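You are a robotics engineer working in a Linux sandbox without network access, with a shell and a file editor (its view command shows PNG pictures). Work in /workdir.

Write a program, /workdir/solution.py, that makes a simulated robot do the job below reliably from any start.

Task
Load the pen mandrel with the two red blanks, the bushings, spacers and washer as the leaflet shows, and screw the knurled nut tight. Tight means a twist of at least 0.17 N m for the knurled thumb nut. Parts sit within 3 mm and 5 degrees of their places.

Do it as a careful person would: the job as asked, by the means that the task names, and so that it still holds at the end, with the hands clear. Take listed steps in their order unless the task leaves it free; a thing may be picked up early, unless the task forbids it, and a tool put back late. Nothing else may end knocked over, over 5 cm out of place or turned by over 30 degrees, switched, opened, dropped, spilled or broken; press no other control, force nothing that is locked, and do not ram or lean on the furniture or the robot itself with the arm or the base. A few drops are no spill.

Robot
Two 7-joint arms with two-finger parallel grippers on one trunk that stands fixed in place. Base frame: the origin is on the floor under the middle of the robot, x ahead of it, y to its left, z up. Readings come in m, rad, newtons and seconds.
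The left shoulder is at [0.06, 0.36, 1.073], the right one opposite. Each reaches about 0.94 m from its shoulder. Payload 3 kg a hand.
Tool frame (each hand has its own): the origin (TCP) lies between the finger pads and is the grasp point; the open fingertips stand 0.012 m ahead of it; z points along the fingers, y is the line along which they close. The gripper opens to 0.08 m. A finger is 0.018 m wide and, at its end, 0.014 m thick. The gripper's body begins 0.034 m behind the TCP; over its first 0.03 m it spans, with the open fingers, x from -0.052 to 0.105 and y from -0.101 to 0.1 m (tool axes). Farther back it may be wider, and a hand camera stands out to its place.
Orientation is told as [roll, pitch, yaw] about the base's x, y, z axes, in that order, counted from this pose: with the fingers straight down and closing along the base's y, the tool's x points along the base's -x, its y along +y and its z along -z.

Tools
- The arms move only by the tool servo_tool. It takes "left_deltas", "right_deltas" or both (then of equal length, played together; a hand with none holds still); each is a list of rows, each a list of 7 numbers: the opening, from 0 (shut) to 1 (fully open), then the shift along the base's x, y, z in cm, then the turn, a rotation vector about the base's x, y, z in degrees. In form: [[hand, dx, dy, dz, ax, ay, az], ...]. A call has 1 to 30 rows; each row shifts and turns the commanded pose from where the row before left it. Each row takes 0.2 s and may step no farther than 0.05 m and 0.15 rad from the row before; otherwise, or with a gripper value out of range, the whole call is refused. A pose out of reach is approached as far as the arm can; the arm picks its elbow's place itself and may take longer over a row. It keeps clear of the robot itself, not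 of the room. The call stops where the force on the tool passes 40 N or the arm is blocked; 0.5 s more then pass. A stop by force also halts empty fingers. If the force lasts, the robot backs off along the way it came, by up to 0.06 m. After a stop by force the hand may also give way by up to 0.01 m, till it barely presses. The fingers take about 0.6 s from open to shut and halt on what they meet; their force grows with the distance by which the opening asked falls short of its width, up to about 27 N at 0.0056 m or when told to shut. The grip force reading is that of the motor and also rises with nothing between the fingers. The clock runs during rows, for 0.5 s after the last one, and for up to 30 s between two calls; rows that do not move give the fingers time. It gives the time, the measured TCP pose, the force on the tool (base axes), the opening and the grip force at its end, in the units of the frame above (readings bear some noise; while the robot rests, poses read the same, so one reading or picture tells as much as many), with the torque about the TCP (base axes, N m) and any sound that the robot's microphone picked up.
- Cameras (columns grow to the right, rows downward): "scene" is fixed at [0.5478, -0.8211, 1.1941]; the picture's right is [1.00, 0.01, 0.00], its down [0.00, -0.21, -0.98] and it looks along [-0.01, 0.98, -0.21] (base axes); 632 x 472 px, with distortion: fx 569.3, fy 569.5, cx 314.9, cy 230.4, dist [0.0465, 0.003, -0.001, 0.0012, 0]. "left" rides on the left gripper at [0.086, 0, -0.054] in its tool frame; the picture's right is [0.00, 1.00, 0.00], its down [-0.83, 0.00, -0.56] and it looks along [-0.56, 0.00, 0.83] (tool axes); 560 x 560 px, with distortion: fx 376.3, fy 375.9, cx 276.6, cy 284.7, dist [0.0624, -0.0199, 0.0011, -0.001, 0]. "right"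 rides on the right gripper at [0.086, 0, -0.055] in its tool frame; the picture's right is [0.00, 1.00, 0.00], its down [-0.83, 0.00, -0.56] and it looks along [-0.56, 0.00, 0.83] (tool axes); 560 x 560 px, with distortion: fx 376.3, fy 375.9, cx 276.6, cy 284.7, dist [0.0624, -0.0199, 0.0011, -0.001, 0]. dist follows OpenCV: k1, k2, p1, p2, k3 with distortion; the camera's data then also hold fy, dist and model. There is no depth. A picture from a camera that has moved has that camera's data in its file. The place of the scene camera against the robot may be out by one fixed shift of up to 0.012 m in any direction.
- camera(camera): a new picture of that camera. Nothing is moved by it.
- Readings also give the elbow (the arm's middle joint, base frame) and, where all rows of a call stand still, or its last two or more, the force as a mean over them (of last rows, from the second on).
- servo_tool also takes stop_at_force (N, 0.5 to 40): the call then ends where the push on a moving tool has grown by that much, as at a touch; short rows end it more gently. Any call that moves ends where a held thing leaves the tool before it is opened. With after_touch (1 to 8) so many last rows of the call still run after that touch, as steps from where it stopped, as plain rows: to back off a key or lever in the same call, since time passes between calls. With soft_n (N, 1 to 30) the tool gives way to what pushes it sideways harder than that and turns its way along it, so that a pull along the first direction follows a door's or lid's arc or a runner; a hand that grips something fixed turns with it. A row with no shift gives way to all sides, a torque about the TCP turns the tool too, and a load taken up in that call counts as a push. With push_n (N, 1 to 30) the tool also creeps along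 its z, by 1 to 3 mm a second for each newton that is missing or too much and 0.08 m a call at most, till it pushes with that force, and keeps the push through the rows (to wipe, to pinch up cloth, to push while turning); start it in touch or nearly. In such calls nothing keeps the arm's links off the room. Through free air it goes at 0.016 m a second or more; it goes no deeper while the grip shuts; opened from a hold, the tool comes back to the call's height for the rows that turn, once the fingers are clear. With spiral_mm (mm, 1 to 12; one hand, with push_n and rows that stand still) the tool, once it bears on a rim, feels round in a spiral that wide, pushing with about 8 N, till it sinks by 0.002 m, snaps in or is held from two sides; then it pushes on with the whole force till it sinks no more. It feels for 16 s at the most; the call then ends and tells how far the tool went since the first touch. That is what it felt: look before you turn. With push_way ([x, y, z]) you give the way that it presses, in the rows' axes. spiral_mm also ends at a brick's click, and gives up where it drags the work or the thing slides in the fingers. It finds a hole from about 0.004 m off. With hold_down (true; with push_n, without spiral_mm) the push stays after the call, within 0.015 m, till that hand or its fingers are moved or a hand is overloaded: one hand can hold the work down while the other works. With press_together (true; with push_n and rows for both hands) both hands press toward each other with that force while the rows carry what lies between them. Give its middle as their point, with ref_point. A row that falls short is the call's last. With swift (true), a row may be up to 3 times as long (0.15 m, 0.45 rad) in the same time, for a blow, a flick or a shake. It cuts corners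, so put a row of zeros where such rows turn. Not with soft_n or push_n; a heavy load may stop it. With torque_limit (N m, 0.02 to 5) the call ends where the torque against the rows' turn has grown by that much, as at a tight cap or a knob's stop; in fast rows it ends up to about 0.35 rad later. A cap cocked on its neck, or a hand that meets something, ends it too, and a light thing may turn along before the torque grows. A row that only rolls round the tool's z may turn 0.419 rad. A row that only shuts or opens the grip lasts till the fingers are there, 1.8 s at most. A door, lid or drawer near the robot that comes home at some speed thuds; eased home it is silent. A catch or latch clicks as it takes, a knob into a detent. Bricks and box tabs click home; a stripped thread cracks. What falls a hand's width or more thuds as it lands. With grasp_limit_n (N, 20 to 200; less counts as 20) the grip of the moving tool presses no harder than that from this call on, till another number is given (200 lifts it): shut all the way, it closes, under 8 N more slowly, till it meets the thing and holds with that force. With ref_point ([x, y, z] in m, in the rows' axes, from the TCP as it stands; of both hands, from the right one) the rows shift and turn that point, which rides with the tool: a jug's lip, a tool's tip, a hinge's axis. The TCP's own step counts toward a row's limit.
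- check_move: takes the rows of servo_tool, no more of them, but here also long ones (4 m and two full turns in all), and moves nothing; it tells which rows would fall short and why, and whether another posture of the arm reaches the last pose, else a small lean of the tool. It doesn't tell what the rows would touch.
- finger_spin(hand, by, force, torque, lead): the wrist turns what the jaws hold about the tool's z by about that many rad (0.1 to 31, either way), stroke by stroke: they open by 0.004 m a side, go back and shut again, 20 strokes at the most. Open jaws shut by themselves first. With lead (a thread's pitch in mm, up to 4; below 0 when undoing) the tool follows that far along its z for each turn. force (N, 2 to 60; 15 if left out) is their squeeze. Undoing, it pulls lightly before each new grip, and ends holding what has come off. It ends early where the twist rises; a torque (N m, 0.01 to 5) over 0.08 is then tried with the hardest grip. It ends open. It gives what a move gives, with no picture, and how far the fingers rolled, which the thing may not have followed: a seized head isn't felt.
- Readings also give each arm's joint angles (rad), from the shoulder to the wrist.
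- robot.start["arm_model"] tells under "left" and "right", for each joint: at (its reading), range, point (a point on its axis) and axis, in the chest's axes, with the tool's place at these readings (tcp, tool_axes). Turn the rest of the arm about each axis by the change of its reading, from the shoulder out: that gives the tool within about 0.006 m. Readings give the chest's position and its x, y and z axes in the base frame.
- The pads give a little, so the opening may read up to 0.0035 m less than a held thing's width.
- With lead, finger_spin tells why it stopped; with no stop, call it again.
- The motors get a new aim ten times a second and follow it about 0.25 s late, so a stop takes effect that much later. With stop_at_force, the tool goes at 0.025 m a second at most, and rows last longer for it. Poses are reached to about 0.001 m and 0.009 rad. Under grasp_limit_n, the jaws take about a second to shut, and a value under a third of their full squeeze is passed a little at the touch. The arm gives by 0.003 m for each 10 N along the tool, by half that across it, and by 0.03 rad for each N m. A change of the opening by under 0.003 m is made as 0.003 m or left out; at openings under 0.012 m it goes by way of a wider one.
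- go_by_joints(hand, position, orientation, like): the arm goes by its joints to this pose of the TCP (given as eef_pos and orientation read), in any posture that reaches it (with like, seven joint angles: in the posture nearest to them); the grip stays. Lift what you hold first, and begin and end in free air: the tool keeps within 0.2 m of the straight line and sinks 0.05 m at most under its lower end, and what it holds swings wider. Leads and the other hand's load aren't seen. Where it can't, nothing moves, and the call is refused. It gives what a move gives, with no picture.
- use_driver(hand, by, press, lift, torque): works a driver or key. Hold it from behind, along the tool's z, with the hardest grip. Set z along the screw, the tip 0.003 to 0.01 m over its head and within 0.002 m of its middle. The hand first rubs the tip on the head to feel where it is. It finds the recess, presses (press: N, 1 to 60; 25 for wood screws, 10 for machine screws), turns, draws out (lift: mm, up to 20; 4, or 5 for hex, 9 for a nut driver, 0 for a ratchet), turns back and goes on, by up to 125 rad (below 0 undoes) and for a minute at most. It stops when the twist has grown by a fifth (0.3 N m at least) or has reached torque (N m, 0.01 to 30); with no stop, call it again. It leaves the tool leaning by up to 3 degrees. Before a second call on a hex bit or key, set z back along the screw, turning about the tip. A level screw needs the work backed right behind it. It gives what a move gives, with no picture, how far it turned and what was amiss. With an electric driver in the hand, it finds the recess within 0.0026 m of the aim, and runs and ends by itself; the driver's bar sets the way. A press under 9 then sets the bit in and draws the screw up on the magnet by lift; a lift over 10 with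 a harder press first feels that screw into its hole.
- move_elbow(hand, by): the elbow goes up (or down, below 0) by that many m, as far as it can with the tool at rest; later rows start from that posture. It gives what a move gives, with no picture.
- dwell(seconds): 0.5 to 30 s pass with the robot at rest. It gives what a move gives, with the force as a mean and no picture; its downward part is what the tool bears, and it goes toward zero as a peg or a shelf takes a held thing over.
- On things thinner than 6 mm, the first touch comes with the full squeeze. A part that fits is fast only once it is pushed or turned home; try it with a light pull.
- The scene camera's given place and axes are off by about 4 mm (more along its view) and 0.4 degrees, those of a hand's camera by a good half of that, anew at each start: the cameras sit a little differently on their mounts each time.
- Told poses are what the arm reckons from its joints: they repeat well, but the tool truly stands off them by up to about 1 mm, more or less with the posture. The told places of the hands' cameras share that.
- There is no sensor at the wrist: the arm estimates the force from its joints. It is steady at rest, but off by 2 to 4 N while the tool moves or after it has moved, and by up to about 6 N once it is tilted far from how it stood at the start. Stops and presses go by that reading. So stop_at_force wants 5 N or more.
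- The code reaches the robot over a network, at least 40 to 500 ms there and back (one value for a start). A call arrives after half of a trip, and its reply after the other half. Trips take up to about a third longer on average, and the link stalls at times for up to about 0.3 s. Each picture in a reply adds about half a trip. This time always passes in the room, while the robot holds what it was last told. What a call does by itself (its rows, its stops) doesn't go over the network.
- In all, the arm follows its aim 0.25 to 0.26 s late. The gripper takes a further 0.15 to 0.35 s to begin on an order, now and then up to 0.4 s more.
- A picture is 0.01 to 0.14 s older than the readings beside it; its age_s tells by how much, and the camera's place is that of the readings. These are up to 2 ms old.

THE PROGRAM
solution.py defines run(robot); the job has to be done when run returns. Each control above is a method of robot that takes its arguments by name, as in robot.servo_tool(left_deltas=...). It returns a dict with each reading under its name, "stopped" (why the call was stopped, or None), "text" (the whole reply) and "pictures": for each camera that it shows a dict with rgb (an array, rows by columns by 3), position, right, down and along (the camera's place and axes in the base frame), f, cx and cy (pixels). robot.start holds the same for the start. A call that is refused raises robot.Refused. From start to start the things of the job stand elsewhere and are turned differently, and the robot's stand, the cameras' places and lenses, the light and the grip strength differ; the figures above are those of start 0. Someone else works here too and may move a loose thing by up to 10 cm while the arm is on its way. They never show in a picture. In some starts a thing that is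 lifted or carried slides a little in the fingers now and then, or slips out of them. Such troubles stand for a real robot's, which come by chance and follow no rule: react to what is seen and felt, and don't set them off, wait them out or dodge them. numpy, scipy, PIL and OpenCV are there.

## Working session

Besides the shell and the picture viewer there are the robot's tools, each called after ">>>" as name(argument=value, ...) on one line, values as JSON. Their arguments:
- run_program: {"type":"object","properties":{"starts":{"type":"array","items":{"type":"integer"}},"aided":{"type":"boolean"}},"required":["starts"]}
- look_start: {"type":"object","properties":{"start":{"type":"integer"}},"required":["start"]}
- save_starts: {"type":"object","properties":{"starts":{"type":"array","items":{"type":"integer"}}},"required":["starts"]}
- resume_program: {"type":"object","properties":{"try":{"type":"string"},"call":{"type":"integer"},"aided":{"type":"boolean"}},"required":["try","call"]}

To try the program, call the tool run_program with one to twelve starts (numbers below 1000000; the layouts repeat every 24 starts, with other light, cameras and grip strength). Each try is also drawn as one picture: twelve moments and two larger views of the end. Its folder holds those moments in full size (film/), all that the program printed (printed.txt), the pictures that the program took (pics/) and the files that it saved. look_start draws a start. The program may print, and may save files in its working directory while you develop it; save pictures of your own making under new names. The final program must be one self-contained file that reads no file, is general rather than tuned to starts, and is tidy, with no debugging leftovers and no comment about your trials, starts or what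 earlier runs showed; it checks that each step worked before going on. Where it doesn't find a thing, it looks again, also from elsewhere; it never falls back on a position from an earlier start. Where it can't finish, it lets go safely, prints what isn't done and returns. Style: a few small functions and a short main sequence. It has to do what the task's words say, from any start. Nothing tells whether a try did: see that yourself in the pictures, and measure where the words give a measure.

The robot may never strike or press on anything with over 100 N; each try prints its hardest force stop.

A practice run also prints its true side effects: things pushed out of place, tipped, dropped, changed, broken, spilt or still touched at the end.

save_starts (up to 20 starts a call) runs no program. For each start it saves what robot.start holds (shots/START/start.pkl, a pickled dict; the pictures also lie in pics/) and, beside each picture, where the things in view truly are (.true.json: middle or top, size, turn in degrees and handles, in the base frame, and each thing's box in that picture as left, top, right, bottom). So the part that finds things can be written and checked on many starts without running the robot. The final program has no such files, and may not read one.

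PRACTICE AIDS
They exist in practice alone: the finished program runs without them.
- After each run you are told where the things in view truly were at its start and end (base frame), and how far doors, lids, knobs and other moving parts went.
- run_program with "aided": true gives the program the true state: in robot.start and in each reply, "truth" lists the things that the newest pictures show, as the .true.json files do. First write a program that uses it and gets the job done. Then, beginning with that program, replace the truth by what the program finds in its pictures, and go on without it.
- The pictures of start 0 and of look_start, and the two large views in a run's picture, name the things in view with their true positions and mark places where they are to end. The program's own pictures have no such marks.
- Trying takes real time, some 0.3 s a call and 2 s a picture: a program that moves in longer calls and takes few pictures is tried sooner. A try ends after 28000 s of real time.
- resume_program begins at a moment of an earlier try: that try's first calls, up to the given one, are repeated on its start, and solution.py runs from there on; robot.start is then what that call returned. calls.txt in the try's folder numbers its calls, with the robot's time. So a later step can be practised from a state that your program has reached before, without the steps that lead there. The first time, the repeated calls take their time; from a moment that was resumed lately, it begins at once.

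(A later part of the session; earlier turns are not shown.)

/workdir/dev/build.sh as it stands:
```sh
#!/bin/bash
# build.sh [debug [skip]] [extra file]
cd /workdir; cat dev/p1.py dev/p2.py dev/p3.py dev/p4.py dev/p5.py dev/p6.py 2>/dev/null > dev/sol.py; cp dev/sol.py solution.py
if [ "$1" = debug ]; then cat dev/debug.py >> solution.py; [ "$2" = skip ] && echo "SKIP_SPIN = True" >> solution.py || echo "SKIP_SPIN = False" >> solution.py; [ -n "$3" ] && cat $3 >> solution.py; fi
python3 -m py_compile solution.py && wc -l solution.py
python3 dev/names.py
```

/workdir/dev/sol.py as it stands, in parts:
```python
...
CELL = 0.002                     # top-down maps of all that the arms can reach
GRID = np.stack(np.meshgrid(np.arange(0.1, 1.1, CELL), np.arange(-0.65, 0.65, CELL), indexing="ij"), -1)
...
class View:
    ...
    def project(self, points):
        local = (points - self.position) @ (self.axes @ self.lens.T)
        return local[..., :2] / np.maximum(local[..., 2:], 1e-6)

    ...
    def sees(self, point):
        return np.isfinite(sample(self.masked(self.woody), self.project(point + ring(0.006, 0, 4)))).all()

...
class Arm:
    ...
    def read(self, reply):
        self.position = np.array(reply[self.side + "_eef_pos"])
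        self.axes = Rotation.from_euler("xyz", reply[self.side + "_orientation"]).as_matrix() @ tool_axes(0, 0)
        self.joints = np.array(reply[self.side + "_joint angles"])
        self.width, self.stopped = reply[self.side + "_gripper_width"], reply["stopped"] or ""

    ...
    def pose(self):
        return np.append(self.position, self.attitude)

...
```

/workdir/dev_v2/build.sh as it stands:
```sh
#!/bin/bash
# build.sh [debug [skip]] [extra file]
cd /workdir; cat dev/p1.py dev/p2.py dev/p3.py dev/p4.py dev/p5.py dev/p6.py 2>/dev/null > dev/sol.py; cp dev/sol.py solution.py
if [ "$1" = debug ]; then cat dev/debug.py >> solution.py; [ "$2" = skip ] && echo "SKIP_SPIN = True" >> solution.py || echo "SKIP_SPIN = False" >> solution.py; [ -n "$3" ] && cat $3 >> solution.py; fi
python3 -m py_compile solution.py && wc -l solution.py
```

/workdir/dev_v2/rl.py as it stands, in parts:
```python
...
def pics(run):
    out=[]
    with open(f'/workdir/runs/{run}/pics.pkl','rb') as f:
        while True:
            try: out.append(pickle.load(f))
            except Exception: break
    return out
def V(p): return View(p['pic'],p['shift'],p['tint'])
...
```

```bash
cd /workdir && cat dev/p6.py; cat dev/debug.py
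```

```text
# ---------------------------------------------------------------- handling

def check_hold(arm, kind):
    if not arm.holds():
        raise Setback(f"the {kind.name} slipped from the fingers")


def approach(scene, part, grip):
    """Lowers the open fingers round the part, looking again on the way. Gives the part as seen from near.

    If it proves to rest otherwise than it seemed to, the hand stays above it.
    """
    arm, seen, fit, views = grip.arm, part, 1, []
    scene.call_up(arm, grip.pose, grip.opening, grip.joints)
    for height in (0.1, 0.045, 0.0):
        arm.move(raised(grip.pose + np.append(seen.pose - part.pose, 0), height), stop_at_force=15 if height else 9)
        view = arm.look()
        if scene.in_sight(part, view):
            views.append(view)
            seen, fit = fit_part(seen, [view] if height else views, 0.006 if height else 0.002)
        if views and 0 < height < 0.1:
            other, other_fit = identify([part.kind], seen.pose[:2], part.floor, views)
            if other_fit > 0.6 and not other.rests_like(part):
                return other
        if fit < 0.4 or np.linalg.norm(seen.pose[:2] - part.pose[:2]) > 0.009:
            raise Setback(f"the {part.kind.name} is no longer where it was")
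    return seen


def pick(part, grip):
    """Closes the fingers on the part between them and lifts it. Gives its middle in the tool frame."""
    arm = grip.arm
    held = (part.pose[:3] - arm.position) @ arm.axes * (1, 0, 1)
    arm.set_opening(0.0)
    if not min(part.kind.width, part.kind.length) - 0.002 < arm.width < grip.opening - SLACK + 0.002:
        arm.set_opening(grip.opening)
        raise Setback(f"the fingers did not close squarely on the {part.kind.name}")
    arm.move(raised(arm.pose, 0.06), step=0.02)
    check_hold(arm, part.kind)
    return held


def put_down(way):
    arm = way.arm
    arm.go(arm.above(way.pose, HEADROOM), way.joints)
    arm.move(raised(way.pose, 0.1), raised(way.pose, 0.07), step=0.02)
    arm.move(raised(way.pose, 0.015), stop_at_force=12)
    arm.try_move(way.pose, step=0.002, stop_at_force=8)
    arm.set_opening(way.opening)


def thread(scene, goal, kind, held):
    """Brings the held part over the shaft's tip, lowers it until the shaft is well inside it, and lets go."""
    arm, attitude = goal.arm, goal.pose[3:]
    touch = np.append(arm.tip + kind.length / 2 * UP - tool_axes(*attitude) @ held, attitude)
    passing = max(touch[2] + 0.022, clear_height(attitude[1]), clear_height(arm.attitude[1]))
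    arm.move(raised(arm.pose, passing - arm.position[2]), raised(touch, passing - touch[2]), raised(touch, 0.014))
    for ahead, aside in [(0, 0), (-1, 0), (1, 0), (-2, 0), (2, 0), (0, 1), (0, -1), (-3, 0), (3, 0)]:
        aim = touch + np.append(turn("z", attitude[0]) @ (ahead, aside, 0) * 0.0015, (0, 0))
        arm.try_move(raised(aim, arm.position[2] - touch[2]), raised(aim, -0.008 if kind is NUT else -0.01),
                     step=0.002, stop_at_force=10)
        check_hold(arm, kind)
        if touch[2] - arm.position[2] > (0.004 if kind is NUT else 0.006):
            if kind is not NUT:
                lowest = max(TIP - 0.022, touch[2] - TIP + scene.stack_top() + 0.002)
                arm.try_move(raised(arm.pose, lowest - arm.position[2]), step=0.004, stop_at_force=20)
            return arm.set_opening(kind.width + SLACK)
        arm.move(raised(arm.pose, 0.007), step=0.004)
    raise Setback(f"the {kind.name} did not go onto the shaft")


def bring(scene, kind):
    """Takes a part of this kind one step on: True if onto the shaft, False if only nearer to it."""
    parts = [part for part in scene.parts if part.kind is kind]
    if not parts:
        raise Setback(f"no {kind.name} is to be seen")
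    part, grip, goal, there = plan_loading(scene, parts) or plan_shift(scene, parts)
    try:
        seen = approach(scene, part, grip)
        scene.forget(part)
        if not seen.rests_like(part):
            scene.parts.append(seen)
            return False
        held = pick(seen, grip)
        if there:
            put_down(goal)
            scene.parts.append(there)
        else:
            thread(scene, goal, kind, held)
        return not there
    except Setback:
        scene.failed_grips.append(grip)
        grip.arm.set_opening(grip.arm.opening)
        if grip.arm.holds():
            put_down(grip)
        raise


def on_stack(scene, kind, empty):
    """Whether the next place on the shaft looks otherwise now than in the views in which it was empty."""
    floor = scene.stack_top() + (NUT_RUN if kind is NUT else 0)
    body = np.concatenate([ring(0.42 * kind.width, floor + share * kind.length) for share in (0.2, 0.45, 0.7, 0.95)])
    body[:, :2] += scene.watcher.tip[:2]
    before, after = (np.log([sample(view.smooth(1), view.project(body)) + 0.05 for view in views])
                     for views in (empty, scene.look_at_stack()))
    return change(before, after) > 0.45


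def change(before, after):
    return np.linalg.norm(after - before, axis=-1).mean()


def load(scene, kind):
    """Gets the next part onto the stack, looking for it anew whenever something goes wrong."""
    empty = scene.stack_views
    for _ in range(10):
        try:
            if not bring(scene, kind):
                continue
        except Setback as why:
            print("Trying again:", why)
        if insist(on_stack, scene, kind, empty):
            return
        scene.list_parts(insist(scene.survey))
    raise Setback(f"the {kind.name} is not on the mandrel")


def skew_of_blank(scene, kind):
    """How far the top blank is turned from square with the mandrel's foot, in the newest views of the stack."""
    guesses = [resting(kind, scene.watcher.tip[:2], scene.yaw + off, 0, scene.stack_top()) for off in (0, 0.5, -0.5)]
    blank, _ = best_fit(guesses, scene.stack_views, 0)
    return (blank.pose[3] - scene.yaw + np.pi / 4) % (np.pi / 2) - np.pi / 4


def square_up(scene, kind):
    """Turns the blank on the shaft, taking it from the side, until it stands square with the mandrel's foot."""
    for _ in range(4):
        skew = skew_of_blank(scene, kind)
        if abs(skew) < np.radians(2.2):
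            return
        height = scene.stack_top() + kind.length - 0.012
        way = roomiest(way_to_shaft(scene, arm, height, tilt, 0, scene.yaw + skew / 2, np.pi / 2)
                       for arm in scene.lookouts for tilt in (1.05, 1.2))
        if not way:
            break
        half = np.array([0, 0, 0, skew / 2, 0])
        scene.call_up(way.arm, way.pose, way.opening, way.joints)
        way.arm.move(raised(way.pose, TIP + 0.03 - height), step=0.02)
        way.arm.move(way.pose, way.pose + half, stop_at_force=12)
        way.arm.set_opening(0.0)
        way.arm.try_move(np.append(way.arm.position, way.pose[3:] - half[3:]), stop_at_force=20)
        way.arm.set_opening(way.opening)
        way.arm.move(way.pose, raised(way.pose, TIP + 0.03 - height), step=0.02)
        scene.look_at_stack()
    raise Setback(f"the {kind.name} does not stand square")


def gap_under_nut(scene):
    guesses = [resting(NUT, scene.watcher.tip[:2], 0, 0, scene.stack_top() + gap) for gap in np.arange(-2, 9) / 1000]
    return best_fit(guesses, scene.look_at_stack(), 0)[0].floor - scene.stack_top()


def tighten(scene):
    """Spins the nut down the thread until it stalls, twice in a row, and looks whether it sits on the stack."""
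    height = scene.stack_top() + gap_under_nut(scene) + NUT.length - 0.003
    way = roomiest(way_to_shaft(scene, arm, height, 0.0, 0.6 * arm.inward) for arm in scene.lookouts)
    if not way:
        raise Setback("no hand can turn the nut from above")
    arm = way.arm
    scene.call_up(arm, way.pose, NUT.width + SLACK, way.joints)
    arm.move(arm.above(way.pose))
    arm.move(raised(way.pose, 0.008), stop_at_force=10)
    arm.move(way.pose, stop_at_force=10)
    stalled = any(arm.screw() >= TIGHT and arm.screw() >= TIGHT for _ in range(5))
    if not stalled or gap_under_nut(scene) > 0.0025:
        raise Setback("the nut is not tight")


def insist(step, *arguments):
    """Does a step, and twice more if it does not work."""
    for _ in range(2):
        try:
            return step(*arguments)
        except Setback as why:
            print("Trying again:", why)
    return step(*arguments)


def run(robot):
    scene = Scene([Arm(robot, "right"), Arm(robot, "left")])
    try:
        insist(scene.explore)
        for kind in ORDER:
            load(scene, kind)
            if kind.colour == "red":
                insist(square_up, scene, kind)
            if kind is NUT:
                insist(tighten, scene)
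            scene.loaded.append(kind)
    except Setback as why:
        print("Not done:", why)
    for arm in scene.arms:
        with contextlib.suppress(Setback):
            insist(arm.park)


# ================= DEV ONLY
import pickle as _pk, time as _tm
np.set_printoptions(suppress=True, linewidth=200)
_LOG = open('dbg.txt', 'w'); _S = dict(t=0, n=0, truth=None, tag='', k=0)
_PICS = open('pics.pkl', 'wb')
def _p(*a): print(f"[{_S['n']} {_S['t']}]", *a, file=_LOG, flush=True)
def _f(x):
    if isinstance(x, Part): return f"<{x.kind.name} {x.pose[:3].round(4)} {np.degrees(x.pose[3]):.1f} lean {np.degrees(x.lean):.0f}>"
    if isinstance(x, Kind): return x.name
    if isinstance(x, Arm): return x.side
    if isinstance(x, Way): return f"<{x.arm.side} h{np.degrees(x.pose[3]):.0f} t{np.degrees(x.pose[4]):.0f} s{x.joints[2]:.1f} m{x.merit*1000:.1f}>"
    if isinstance(x, (Scene, View)): return ''
    if isinstance(x, list) and x and isinstance(x[0], View): return ''
    if isinstance(x, (list, tuple)): return '(' + ' '.join(_f(y) for y in x).strip() + ')'
    if isinstance(x, np.ndarray): return str(x.round(4))
    if isinstance(x, (float, np.floating)): return f"{x:.3f}"
    return str(x)
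def _wrap(name, tag=False, quiet=None):
    if name not in globals(): return
    f = globals()[name]
    def g(*a, **k):
        if quiet and (_S.get(quiet) or _S.get('find_parts') or _S.get('skew_of_blank') or _S.get('gap_under_nut')): return f(*a, **k)
        if tag: _S['tag'] = name + ' ' + _f(a); _p('>', _S['tag'])
        _S[name] = 1
        try: r = f(*a, **k)
        except Setback as e: _p('SETBACK in', name, str(e)[:170]); raise
        finally: _S[name] = 0
        _p(' ', name, '=', _f(r)); return r
    globals()[name] = g
for _n in ('approach', 'pick', 'thread', 'on_stack', 'tighten', 'put_down', 'square_up'): _wrap(_n, True)
for _n in ('fit_tip', 'fit_block', 'camera_shift', 'plan_shift', 'find_parts', 'change', 'skew_of_blank', 'gap_under_nut', 'find_shaft'): _wrap(_n)
_wrap('fit_part', quiet='identify'); _wrap('identify', quiet='find_parts')
_look = Arm.look
def _lk(self):
    v = _look(self)
    _pk.dump(dict(side=self.side, pos=self.position, axes=self.axes, width=self.width, pic=v.picture, shift=self.shift, tint=self.tint, tag=_S['tag'], truth=_S['truth'], n=_S['n'], tip=self.tip), _PICS); _PICS.flush()
    for t in _S['truth'] or []:
        d = (np.array(t['centre']) - self.position) @ self.axes
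        if np.linalg.norm(d) < 0.04 and self.opening == 0: _p('   TRUE held', t['name'], (d * 1000).round(1), 'tilt', t['tilt'], 'w', self.width)
    return v
Arm.look = _lk
_tmv = Arm.try_move
def _tv(self, *a, **k):
    r = _tmv(self, *a, **k); position = a[-1][:3]
    if _S.get('thread') and len(a) == 3: self.look()
    if not r or _S['tag'].startswith('thread'): _p('   move', self.side, r, self.position, 'err', ((self.position - position) * 1000).round(1), _S['r'][self.side + '_wrist_force'], (self.stopped or '')[11:75])
    return r
Arm.try_move = _tv
class _R:
    def __init__(s, r):
        s._r = r; s.start = dict(r.start); s.Refused = r.Refused
        if 'arm_model' not in s.start:
            s.start.update(r.dwell(seconds=0.5)); s.start['arm_model'] = _pk.load(open('/workdir/shots/0/start.pkl', 'rb'))['arm_model']
    def __getattr__(s, n):
        def call(**k):
            if n == 'finger_spin' and SKIP_SPIN: k['by'] = 0.3
            r = getattr(s._r, n)(**k); _S['n'] += 1; _S['t'] = r.get('time_s', _S['t']); _S['truth'] = r.get('truth')
            if 'time_s' in r: _S['r'] = r
            if 'heard' in r: _p('   heard', r['heard'])
            for key in r:
                if 'reach' in key: _p('   ', key, r[key])
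            if n == 'finger_spin':
                _p('   spin', r[k['hand'] + '_eef_pos'], r[k['hand'] + '_orientation'], r.get('fingers rolled'), r[k['hand'] + '_ft_torque'], r[k['hand'] + '_wrist_force'], r['stopped'])
                if SKIP_SPIN: r['stopped'] = 'torque asked for'
            return r
        return call
_run = run
def run(robot):
    t = _tm.time()
    try: _run(_R(robot))
    except Exception as e:
        import traceback; _p('CRASH', traceback.format_exc()); print('CRASH', repr(e)[:100])
    _p('END real', round(_tm.time() - t), 'cpu', round(_tm.process_time()))
```

```bash
cd /workdir && cat dev/t_survey.py dev/rl.py; ls runs | tail -40
```

```text
# far-survey test on recorded runs: python3 dev/t_survey.py run...
exec(open('dev/rl.py').read())
import types,time,os
from collections import defaultdict
def surveys(P):
    out=[];i=0
    while i+8<=len(P):
        g=P[i:i+8]
        if all(abs(p['pos'][2]-1.15)<0.01 for p in g) and g[0]['side']==g[3]['side']!=g[4]['side']: out.append(g); i+=8
        else: i+=1
    return out
F=defaultdict(list)
_fp=find_parts
def find_parts(*a):
    r=_fp(*a); found.extend(r); return r
for run in sys.argv[1:]:
    P=pics(run); S=surveys(P)
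    if not S: continue
    cal={p['side']:(p['shift'],p['tint']) for p in P if p['shift'].any()}
    if len(cal)<2:
        for side in ('left','right'):
            shots=[(View(p['pic']),pad_outline(p['width'])@p['axes'].T+p['pos']) for p in S[0] if p['side']==side]
            cal.setdefault(side,(camera_shift(shots),wood_tint([v for v,_ in shots])))
    sc=Scene([types.SimpleNamespace(shoulder=np.array([.06,y,1.07])) for y in (.36,-.36)])
    for n,g in enumerate(S[:int(os.environ.get('N',3))]):
        views=[View(p['pic'],*cal[p['side']]) for p in g]
        if n==0:
            sc.shaft=find_shaft(views); sc.leaflet=find_leaflet(views,sc.shaft); sc.yaw=round(sc.leaflet[3]/(np.pi/4))*np.pi/4; sc.inside=find_bench(views,sc.shaft,sc.yaw)
        T={(t['name'],tuple(np.round(t['centre'],2))):t for p in g for t in p['truth'] if t['name'] in NAMES}
        T=[t for t in T.values() if 0.79<t['centre'][2] and np.linalg.norm(sc.shaft-t['centre'][:2])>0.01]
        found=[]; t0=time.time(); sc.list_parts(views); print(run,n,len(found),len(T),round(time.time()-t0),'s')
        hit=[]
        for fit,pt in found:
            t=min(T,key=lambda t:np.linalg.norm(pt.pose[:2]-t['centre'][:2]),default=None); e=np.linalg.norm(pt.pose[:3]-t['centre'])*1000 if t else 99
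            if e>5 or NAMES[t['name']] is not pt.kind: print(run,n,'FALSE',pt.kind.name,pt.pose.round(3),round(pt.lean,1),round(fit,2),t and t['name'],round(e)); continue
            hit.append(t['centre'])
            if abs(np.degrees(pt.lean)-t['tilt'])%180>20: print(run,n,'LEAN',pt.kind.name,round(pt.lean,1),t['tilt'],round(fit,2))
            F[pt.kind.name,bool(pt.lean)].append([fit,e])
        for t in T:
            if not any(np.linalg.norm(np.subtract(h,t['centre']))<.01 for h in hit): print(run,n,'MISSED',t['name'],t['centre'],t['tilt'])
for k,v in sorted(F.items()): print(k,len(v),np.min(v,0).round(2),np.mean(v,0).round(2),np.max(v,0).round(2))
import sys,pickle,glob; sys.path.insert(0,'/workdir/dev')
from mont import mont
exec(open('/workdir/dev/sol.py').read())
np.set_printoptions(suppress=True, linewidth=200, precision=4)
def pics(run):
    out=[]
    with open(f'/workdir/runs/{run}/pics.pkl','rb') as f:
        while True:
            try: out.append(pickle.load(f))
            except Exception: break
    return out
def V(p): return View(p['pic'],p['shift'],p['tint'])
NAMES={'black spacer':SPACER,'steel bushing':STEEL,'long drilled blank':LONG,'brass bushing':BRASS,'short drilled blank':SHORT,'thick white washer':WASHER,'knurled thumb nut':NUT}
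007_start6
008_start0
008_start1
008_start4
009_start1
009_start10
009_start3
009_start5
009_start6
009_start7
009_start8
009_start9
010_start1
011_start1
011_start2
011_start3
012_start2
012_start6
013_start2
013_start6
014_start6
015_start10
015_start4
015_start5
015_start9
016_start10
017_start6
018_start24
018_start25
018_start26
018_start27
018_start28
018_start29
018_start30
018_start31
018_start32
018_start33
018_start34
018_start35
019_start35
```

```bash
cd /workdir && dev/build.sh debug noskip && time N=1 python3 dev/t_survey.py 018_start24 018_start25 018_start26 018_start27 018_start28 018_start29 2>&1 | tail -50
```

```text
1232 solution.py
018_start24 0 10 9 12 s
018_start25 0 10 9 13 s
018_start25 0 FALSE steel bushing [ 0.73  -0.244  0.806 -0.7  ] 1.6 0.57 knurled thumb nut 66
018_start26 0 9 9 14 s
018_start27 0 11 9 17 s
018_start27 0 FALSE steel bushing [ 0.641 -0.287  0.806  2.014] 1.6 0.55 knurled thumb nut 118
018_start28 0 11 9 13 s
018_start28 0 FALSE steel bushing [ 0.867 -0.315  0.806  2.398] 1.6 0.57 black spacer 215
018_start28 0 FALSE steel bushing [ 0.867 -0.315  0.806  2.413] 1.6 0.57 black spacer 215
018_start29 0 9 9 13 s
('black spacer', False) 12 [0.93 0.7 ] [1.02 1.35] [1.15 2.28]
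('brass bushing', False) 6 [1.12 0.31] [1.2  0.99] [1.39 1.58]
('long blank', False) 7 [0.82 0.62] [1.09 2.1 ] [1.24 3.18]
('short blank', False) 7 [0.8  0.37] [0.97 1.44] [1.13 2.59]
('steel bushing', False) 12 [0.84 0.44] [1.06 1.23] [1.22 2.12]
('thumb nut', False) 6 [1.12 0.13] [1.17 1.1 ] [1.24 2.03]
('white washer', False) 6 [0.98 1.05] [1.07 1.87] [1.22 3.16]
real	1m30.165s
user	1m30.861s
sys	0m0.808s
```

```bash
cd /workdir && python3 - <<'E'
import sys; sys.path.insert(0,'dev'); from ed import sub
sub('p2', """            if fit > 0.55:
""", """            if fit > 0.55 and allowed[np.linalg.norm(GRID - part.pose[:2], axis=-1) < CELL].any():
""")
E
dev/build.sh debug noskip; grep -h "fit_part" runs/018_*/dbg.txt | sed -E 's/.*<([a-z]+ [a-z]+) .*lean ([0-9]+)> ([0-9.-]+)\).*/\1_\2 \3/' | python3 -c "
import sys,collections,numpy as np
d=collections.defaultdict(list)
for l in sys.stdin:
    k,v=l.rsplit(' ',1); d[k].append(float(v))
for k,v in d.items(): print(k,len(v),np.sort(v)[:8].round(2),np.median(v))
"; (N=3 python3 dev/t_survey.py 018_start24 018_start25 018_start26 018_start27 018_start28 018_start29 > tmp/a.txt 2>&1 &) ; N=3 python3 dev/t_survey.py 018_start30 018_start31 018_start32 018_start33 018_start34 018_start35 2>&1 | tail -50; sleep 20; cat tmp/a.txt
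```

```text
1232 solution.py
black spacer_0 78 [0.72 0.72 0.73 0.81 0.82 0.82 0.85 0.85] 1.1364999999999998
steel bushing_0 74 [0.03 1.14 1.21 1.22 1.23 1.26 1.26 1.26] 1.403
long blank_0 36 [1.24 1.31 1.31 1.32 1.34 1.36 1.36 1.36] 1.422
brass bushing_0 36 [1.31 1.37 1.38 1.39 1.4  1.4  1.4  1.41] 1.426
short blank_0 36 [1.28 1.29 1.33 1.34 1.34 1.37 1.37 1.37] 1.429
white washer_0 38 [0.05 1.07 1.09 1.12 1.12 1.14 1.16 1.17] 1.2475
thumb nut_0 44 [0.04 1.22 1.25 1.34 1.37 1.37 1.38 1.38] 1.442
thumb nut_90 4 [0.89 1.19 1.37 1.44] 1.28
brass bushing_90 3 [1.12 1.13 1.16] 1.131
black spacer_90 6 [0.94 1.04 1.05 1.11 1.19 1.2 ] 1.079
thumb nut_180 21 [1.17 1.2  1.2  1.21 1.23 1.25 1.25 1.42] 1.427
018_start30 0 10 9 13 s
018_start30 1 2 2 3 s
018_start30 2 2 2 4 s
018_start31 0 10 9 12 s
018_start31 1 2 2 4 s
018_start32 0 12 9 19 s
018_start32 1 3 3 4 s
018_start32 2 1 1 3 s
018_start33 0 10 9 12 s
018_start33 1 6 6 9 s
018_start34 0 9 9 14 s
018_start35 0 11 9 15 s
018_start35 0 FALSE steel bushing [ 0.902 -0.277  0.806  2.437] 1.6 0.65 black spacer 184
018_start35 0 FALSE steel bushing [ 0.902 -0.277  0.806  2.437] 1.6 0.65 black spacer 184
018_start35 1 4 3 5 s
018_start35 1 FALSE steel bushing [ 0.903 -0.278  0.806 -0.691] 1.6 0.57 black spacer 192
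018_start35 2 6 3 5 s
018_start35 2 FALSE steel bushing [ 0.903 -0.278  0.806 -0.57 ] 1.6 0.62 black spacer 191
018_start35 2 FALSE steel bushing [ 0.903 -0.278  0.806  2.557] 1.6 0.62 black spacer 191
018_start35 2 FALSE steel bushing [ 0.927 -0.301  0.806  2.653] 1.6 0.57 black spacer 222
('black spacer', False) 14 [0.93 0.07] [1.11 1.3 ] [1.2  2.51]
('black spacer', True) 2 [1.04 0.59] [1.05 0.66] [1.06 0.73]
('brass bushing', False) 6 [1.11 0.27] [1.23 1.36] [1.3  2.17]
('brass bushing', True) 1 [0.86 0.88] [0.86 0.88] [0.86 0.88]
('long blank', False) 10 [0.92 0.51] [1.13 0.99] [1.23 2.12]
('short blank', False) 9 [0.96 0.23] [1.05 1.18] [1.2  1.84]
('steel bushing', False) 13 [1.   0.48] [1.12 1.54] [1.22 2.31]
('thumb nut', False) 14 [1.06 0.43] [1.25 1.21] [1.38 2.16]
('white washer', False) 11 [0.89 0.6 ] [1.07 1.19] [1.25 2.82]
('white washer', True) 2 [0.59 0.84] [0.62 1.12] [0.65 1.41]
018_start24 0 10 9 13 s
018_start25 0 10 9 13 s
018_start25 0 FALSE steel bushing [ 0.73  -0.244  0.806 -0.7  ] 1.6 0.57 knurled thumb nut 66
018_start26 0 9 9 14 s
018_start27 0 11 9 18 s
018_start27 0 FALSE steel bushing [ 0.641 -0.287  0.806  2.014] 1.6 0.55 knurled thumb nut 118
018_start27 1 2 1 6 s
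018_start27 1 FALSE steel bushing [ 0.642 -0.286  0.806  1.092] 1.6 0.56 knurled thumb nut 137
018_start28 0 11 9 13 s
018_start28 0 FALSE steel bushing [ 0.867 -0.315  0.806  2.398] 1.6 0.57 black spacer 215
018_start28 0 FALSE steel bushing [ 0.867 -0.315  0.806  2.413] 1.6 0.57 black spacer 215
018_start28 1 9 8 13 s
018_start28 2 1 1 3 s
018_start29 0 9 9 13 s
('black spacer', False) 13 [0.93 0.7 ] [1.02 1.38] [1.15 2.28]
('brass bushing', False) 7 [1.12 0.31] [1.2  1.08] [1.39 1.6 ]
('long blank', False) 9 [0.82 0.62] [1.1  2.21] [1.24 3.18]
('short blank', False) 8 [0.8  0.37] [0.99 1.59] [1.13 2.6 ]
('steel bushing', False) 14 [0.84 0.44] [1.07 1.44] [1.22 2.9 ]
('thumb nut', False) 8 [1.12 0.13] [1.18 1.17] [1.3  2.03]
('thumb nut', True) 1 [0.85 2.46] [0.85 2.46] [0.85 2.46]
('white washer', False) 7 [0.98 1.05] [1.08 1.93] [1.22 3.16]Traceback (most recent call last):
  File "<stdin>", line 2, in <module>
  File "/workdir/dev/ed.py", line 2, in sub
    f='/workdir/dev/'+f+'.py'; s=open(f).read(); assert a in s,(f,a); open(f,'w').write(s.replace(a,b) if n==0 else s.replace(a,b,n))
                                                        ^^^^^^
AssertionError: ('/workdir/dev/p2.py', '            if fit > 0.55:\n')
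```

```bash
cd /workdir && cat > dev/ed.py <<'E'
def sub(*args):
    a,b=args[-2:]
    hits=[f for f in (f'/workdir/dev/p{i}.py' for i in range(1,7)) if a in open(f).read()]
    assert len(hits)==1,(hits,a)
    s=open(hits[0]).read(); assert s.count(a)==1,(s.count(a),a)
    open(hits[0],'w').write(s.replace(a,b))
E
python3 - <<'E'
import sys; sys.path.insert(0,'dev'); from ed import sub
sub("""            if fit > 0.55:
""", """            if fit > 0.55 and allowed[np.linalg.norm(GRID - part.pose[:2], axis=-1) < CELL].any():
""")
E
dev/build.sh debug noskip; cat dev/mont.py; cat > tmp/f.py <<'E'
exec(open('dev/rl.py').read())
ims=[]
for run,xy in (('018_start35',(0.902,-0.277)),('018_start25',(0.73,-0.244)),('018_start27',(0.641,-0.287))):
    P=pics(run)[:8]; pt=np.array([*xy,0.806]); n=0
    for p in P:
        v=V(p)
        if v.sees(pt) and n<3:
            u=v.project(pt).round().astype(int); im=cv2.copyMakeBorder(v.rgb,60,60,60,60,0)[u[1]:u[1]+120,u[0]:u[0]+120]
            ims.append(cv2.resize(im,(360,360),interpolation=cv2.INTER_CUBIC)); n+=1
    ims+= [np.zeros((360,360,3),np.uint8)]*(3-n)
cv2.imwrite('tmp/f.png',np.vstack([np.hstack(ims[i:i+3]) for i in (0,3,6)])[...,::-1])
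E
python3 tmp/f.py
```

```text
1232 solution.py
import sys, cv2, numpy as np
def mont(ims, cols, out):
    h=max(i.shape[0] for i in ims); w=max(i.shape[1] for i in ims)
    ims=[cv2.copyMakeBorder(i,0,h-i.shape[0],0,w-i.shape[1],cv2.BORDER_CONSTANT) for i in ims]
    while len(ims)%cols: ims.append(np.zeros_like(ims[0]))
    cv2.imwrite(out,np.vstack([np.hstack(ims[r:r+cols]) for r in range(0,len(ims),cols)]))
if __name__=='__main__':
    out,cols,sc=sys.argv[1],int(sys.argv[2]),float(sys.argv[3])
    mont([cv2.resize(cv2.imread(f),None,fx=sc,fy=sc,interpolation=cv2.INTER_AREA if sc<1 else cv2.INTER_CUBIC) for f in sys.argv[4:]],cols,out)
```

View /workdir/tmp/f.png

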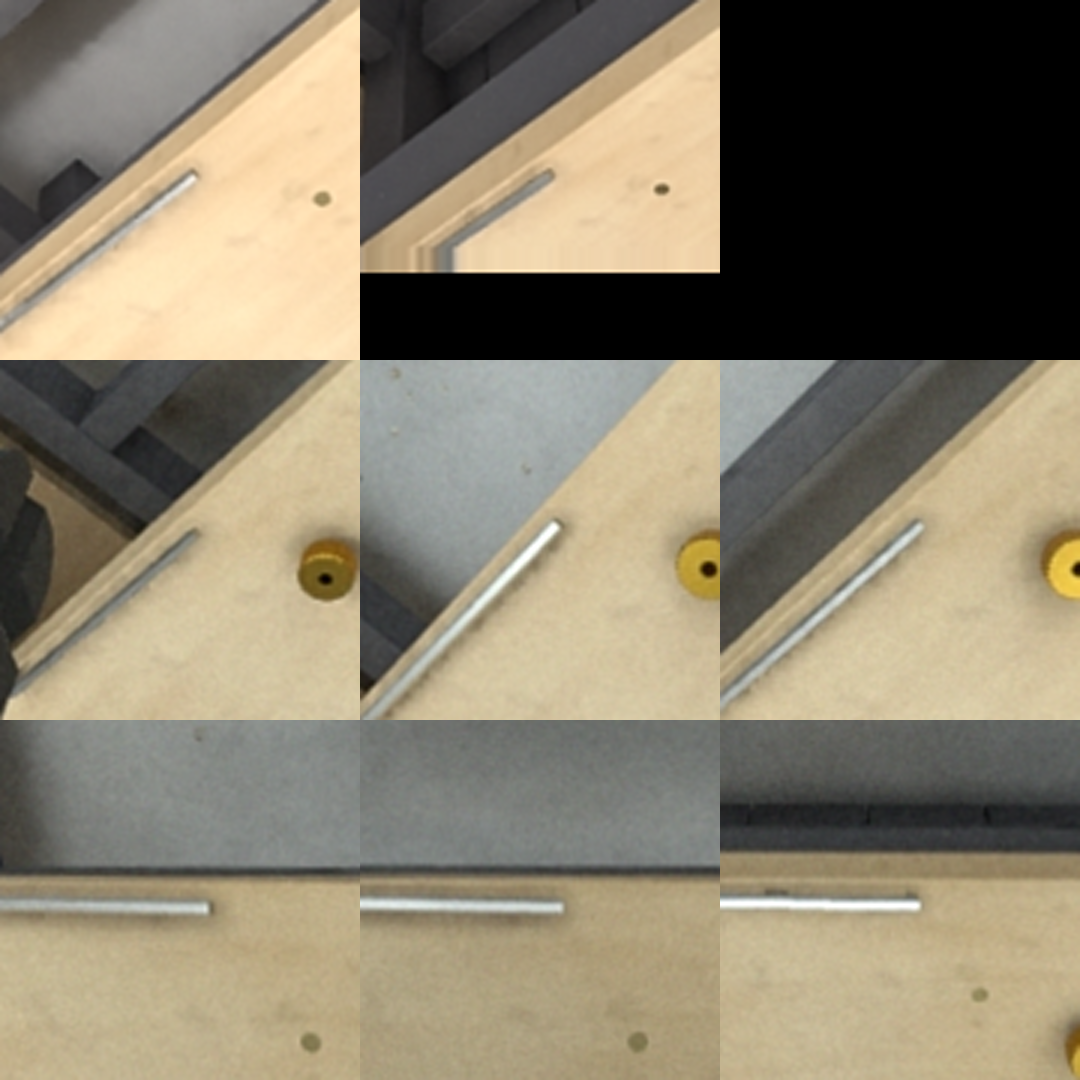

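```bash
cd /workdir && python3 - <<'E'
import sys; sys.path.insert(0,'dev'); from ed import sub
sub("""        for _, part in sorted(found, key=lambda pair: -pair[0]):
""", """        for _, part in sorted(found, key=lambda pair: 0.2 * self.failures_at(pair[1]) - pair[0]):
""")
sub("""    def forget(self, part):
""", """    def failures_at(self, part):
        return sum(np.linalg.norm(grip.pose[:2] - part.pose[:2]) < 0.015 for grip in self.failed_grips)

    def forget(self, part):
""")
sub("if fit < 0.4 or np.linalg.norm(seen.pose", "if fit < 0.5 or np.linalg.norm(seen.pose")
E
dev/build.sh debug noskip; grep -n "allowed\[np" solution.py; N=1 python3 dev/t_survey.py 018_start32 018_start35 018_start24 | head
```

```text
1235 solution.py
474:            if fit > 0.55 and allowed[np.linalg.norm(GRID - part.pose[:2], axis=-1) < CELL].any():
018_start32 0 9 9 19 s
018_start35 0 10 9 14 s
018_start35 0 FALSE steel bushing [ 0.902 -0.277  0.806  2.437] 1.6 0.65 black spacer 184
018_start24 0 9 9 13 s
('black spacer', False) 6 [0.96 0.1 ] [1.08 0.76] [1.15 1.14]
('brass bushing', False) 3 [1.12 0.27] [1.22 0.99] [1.27 1.53]
('long blank', False) 3 [1.08 0.51] [1.15 1.42] [1.23 3.18]
('short blank', False) 3 [0.82 0.23] [1.02 1.09] [1.2  2.28]
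('steel bushing', False) 6 [0.84 0.44] [1.06 0.92] [1.22 1.62]
('thumb nut', False) 3 [1.15 0.13] [1.21 0.75] [1.33 1.68]
```

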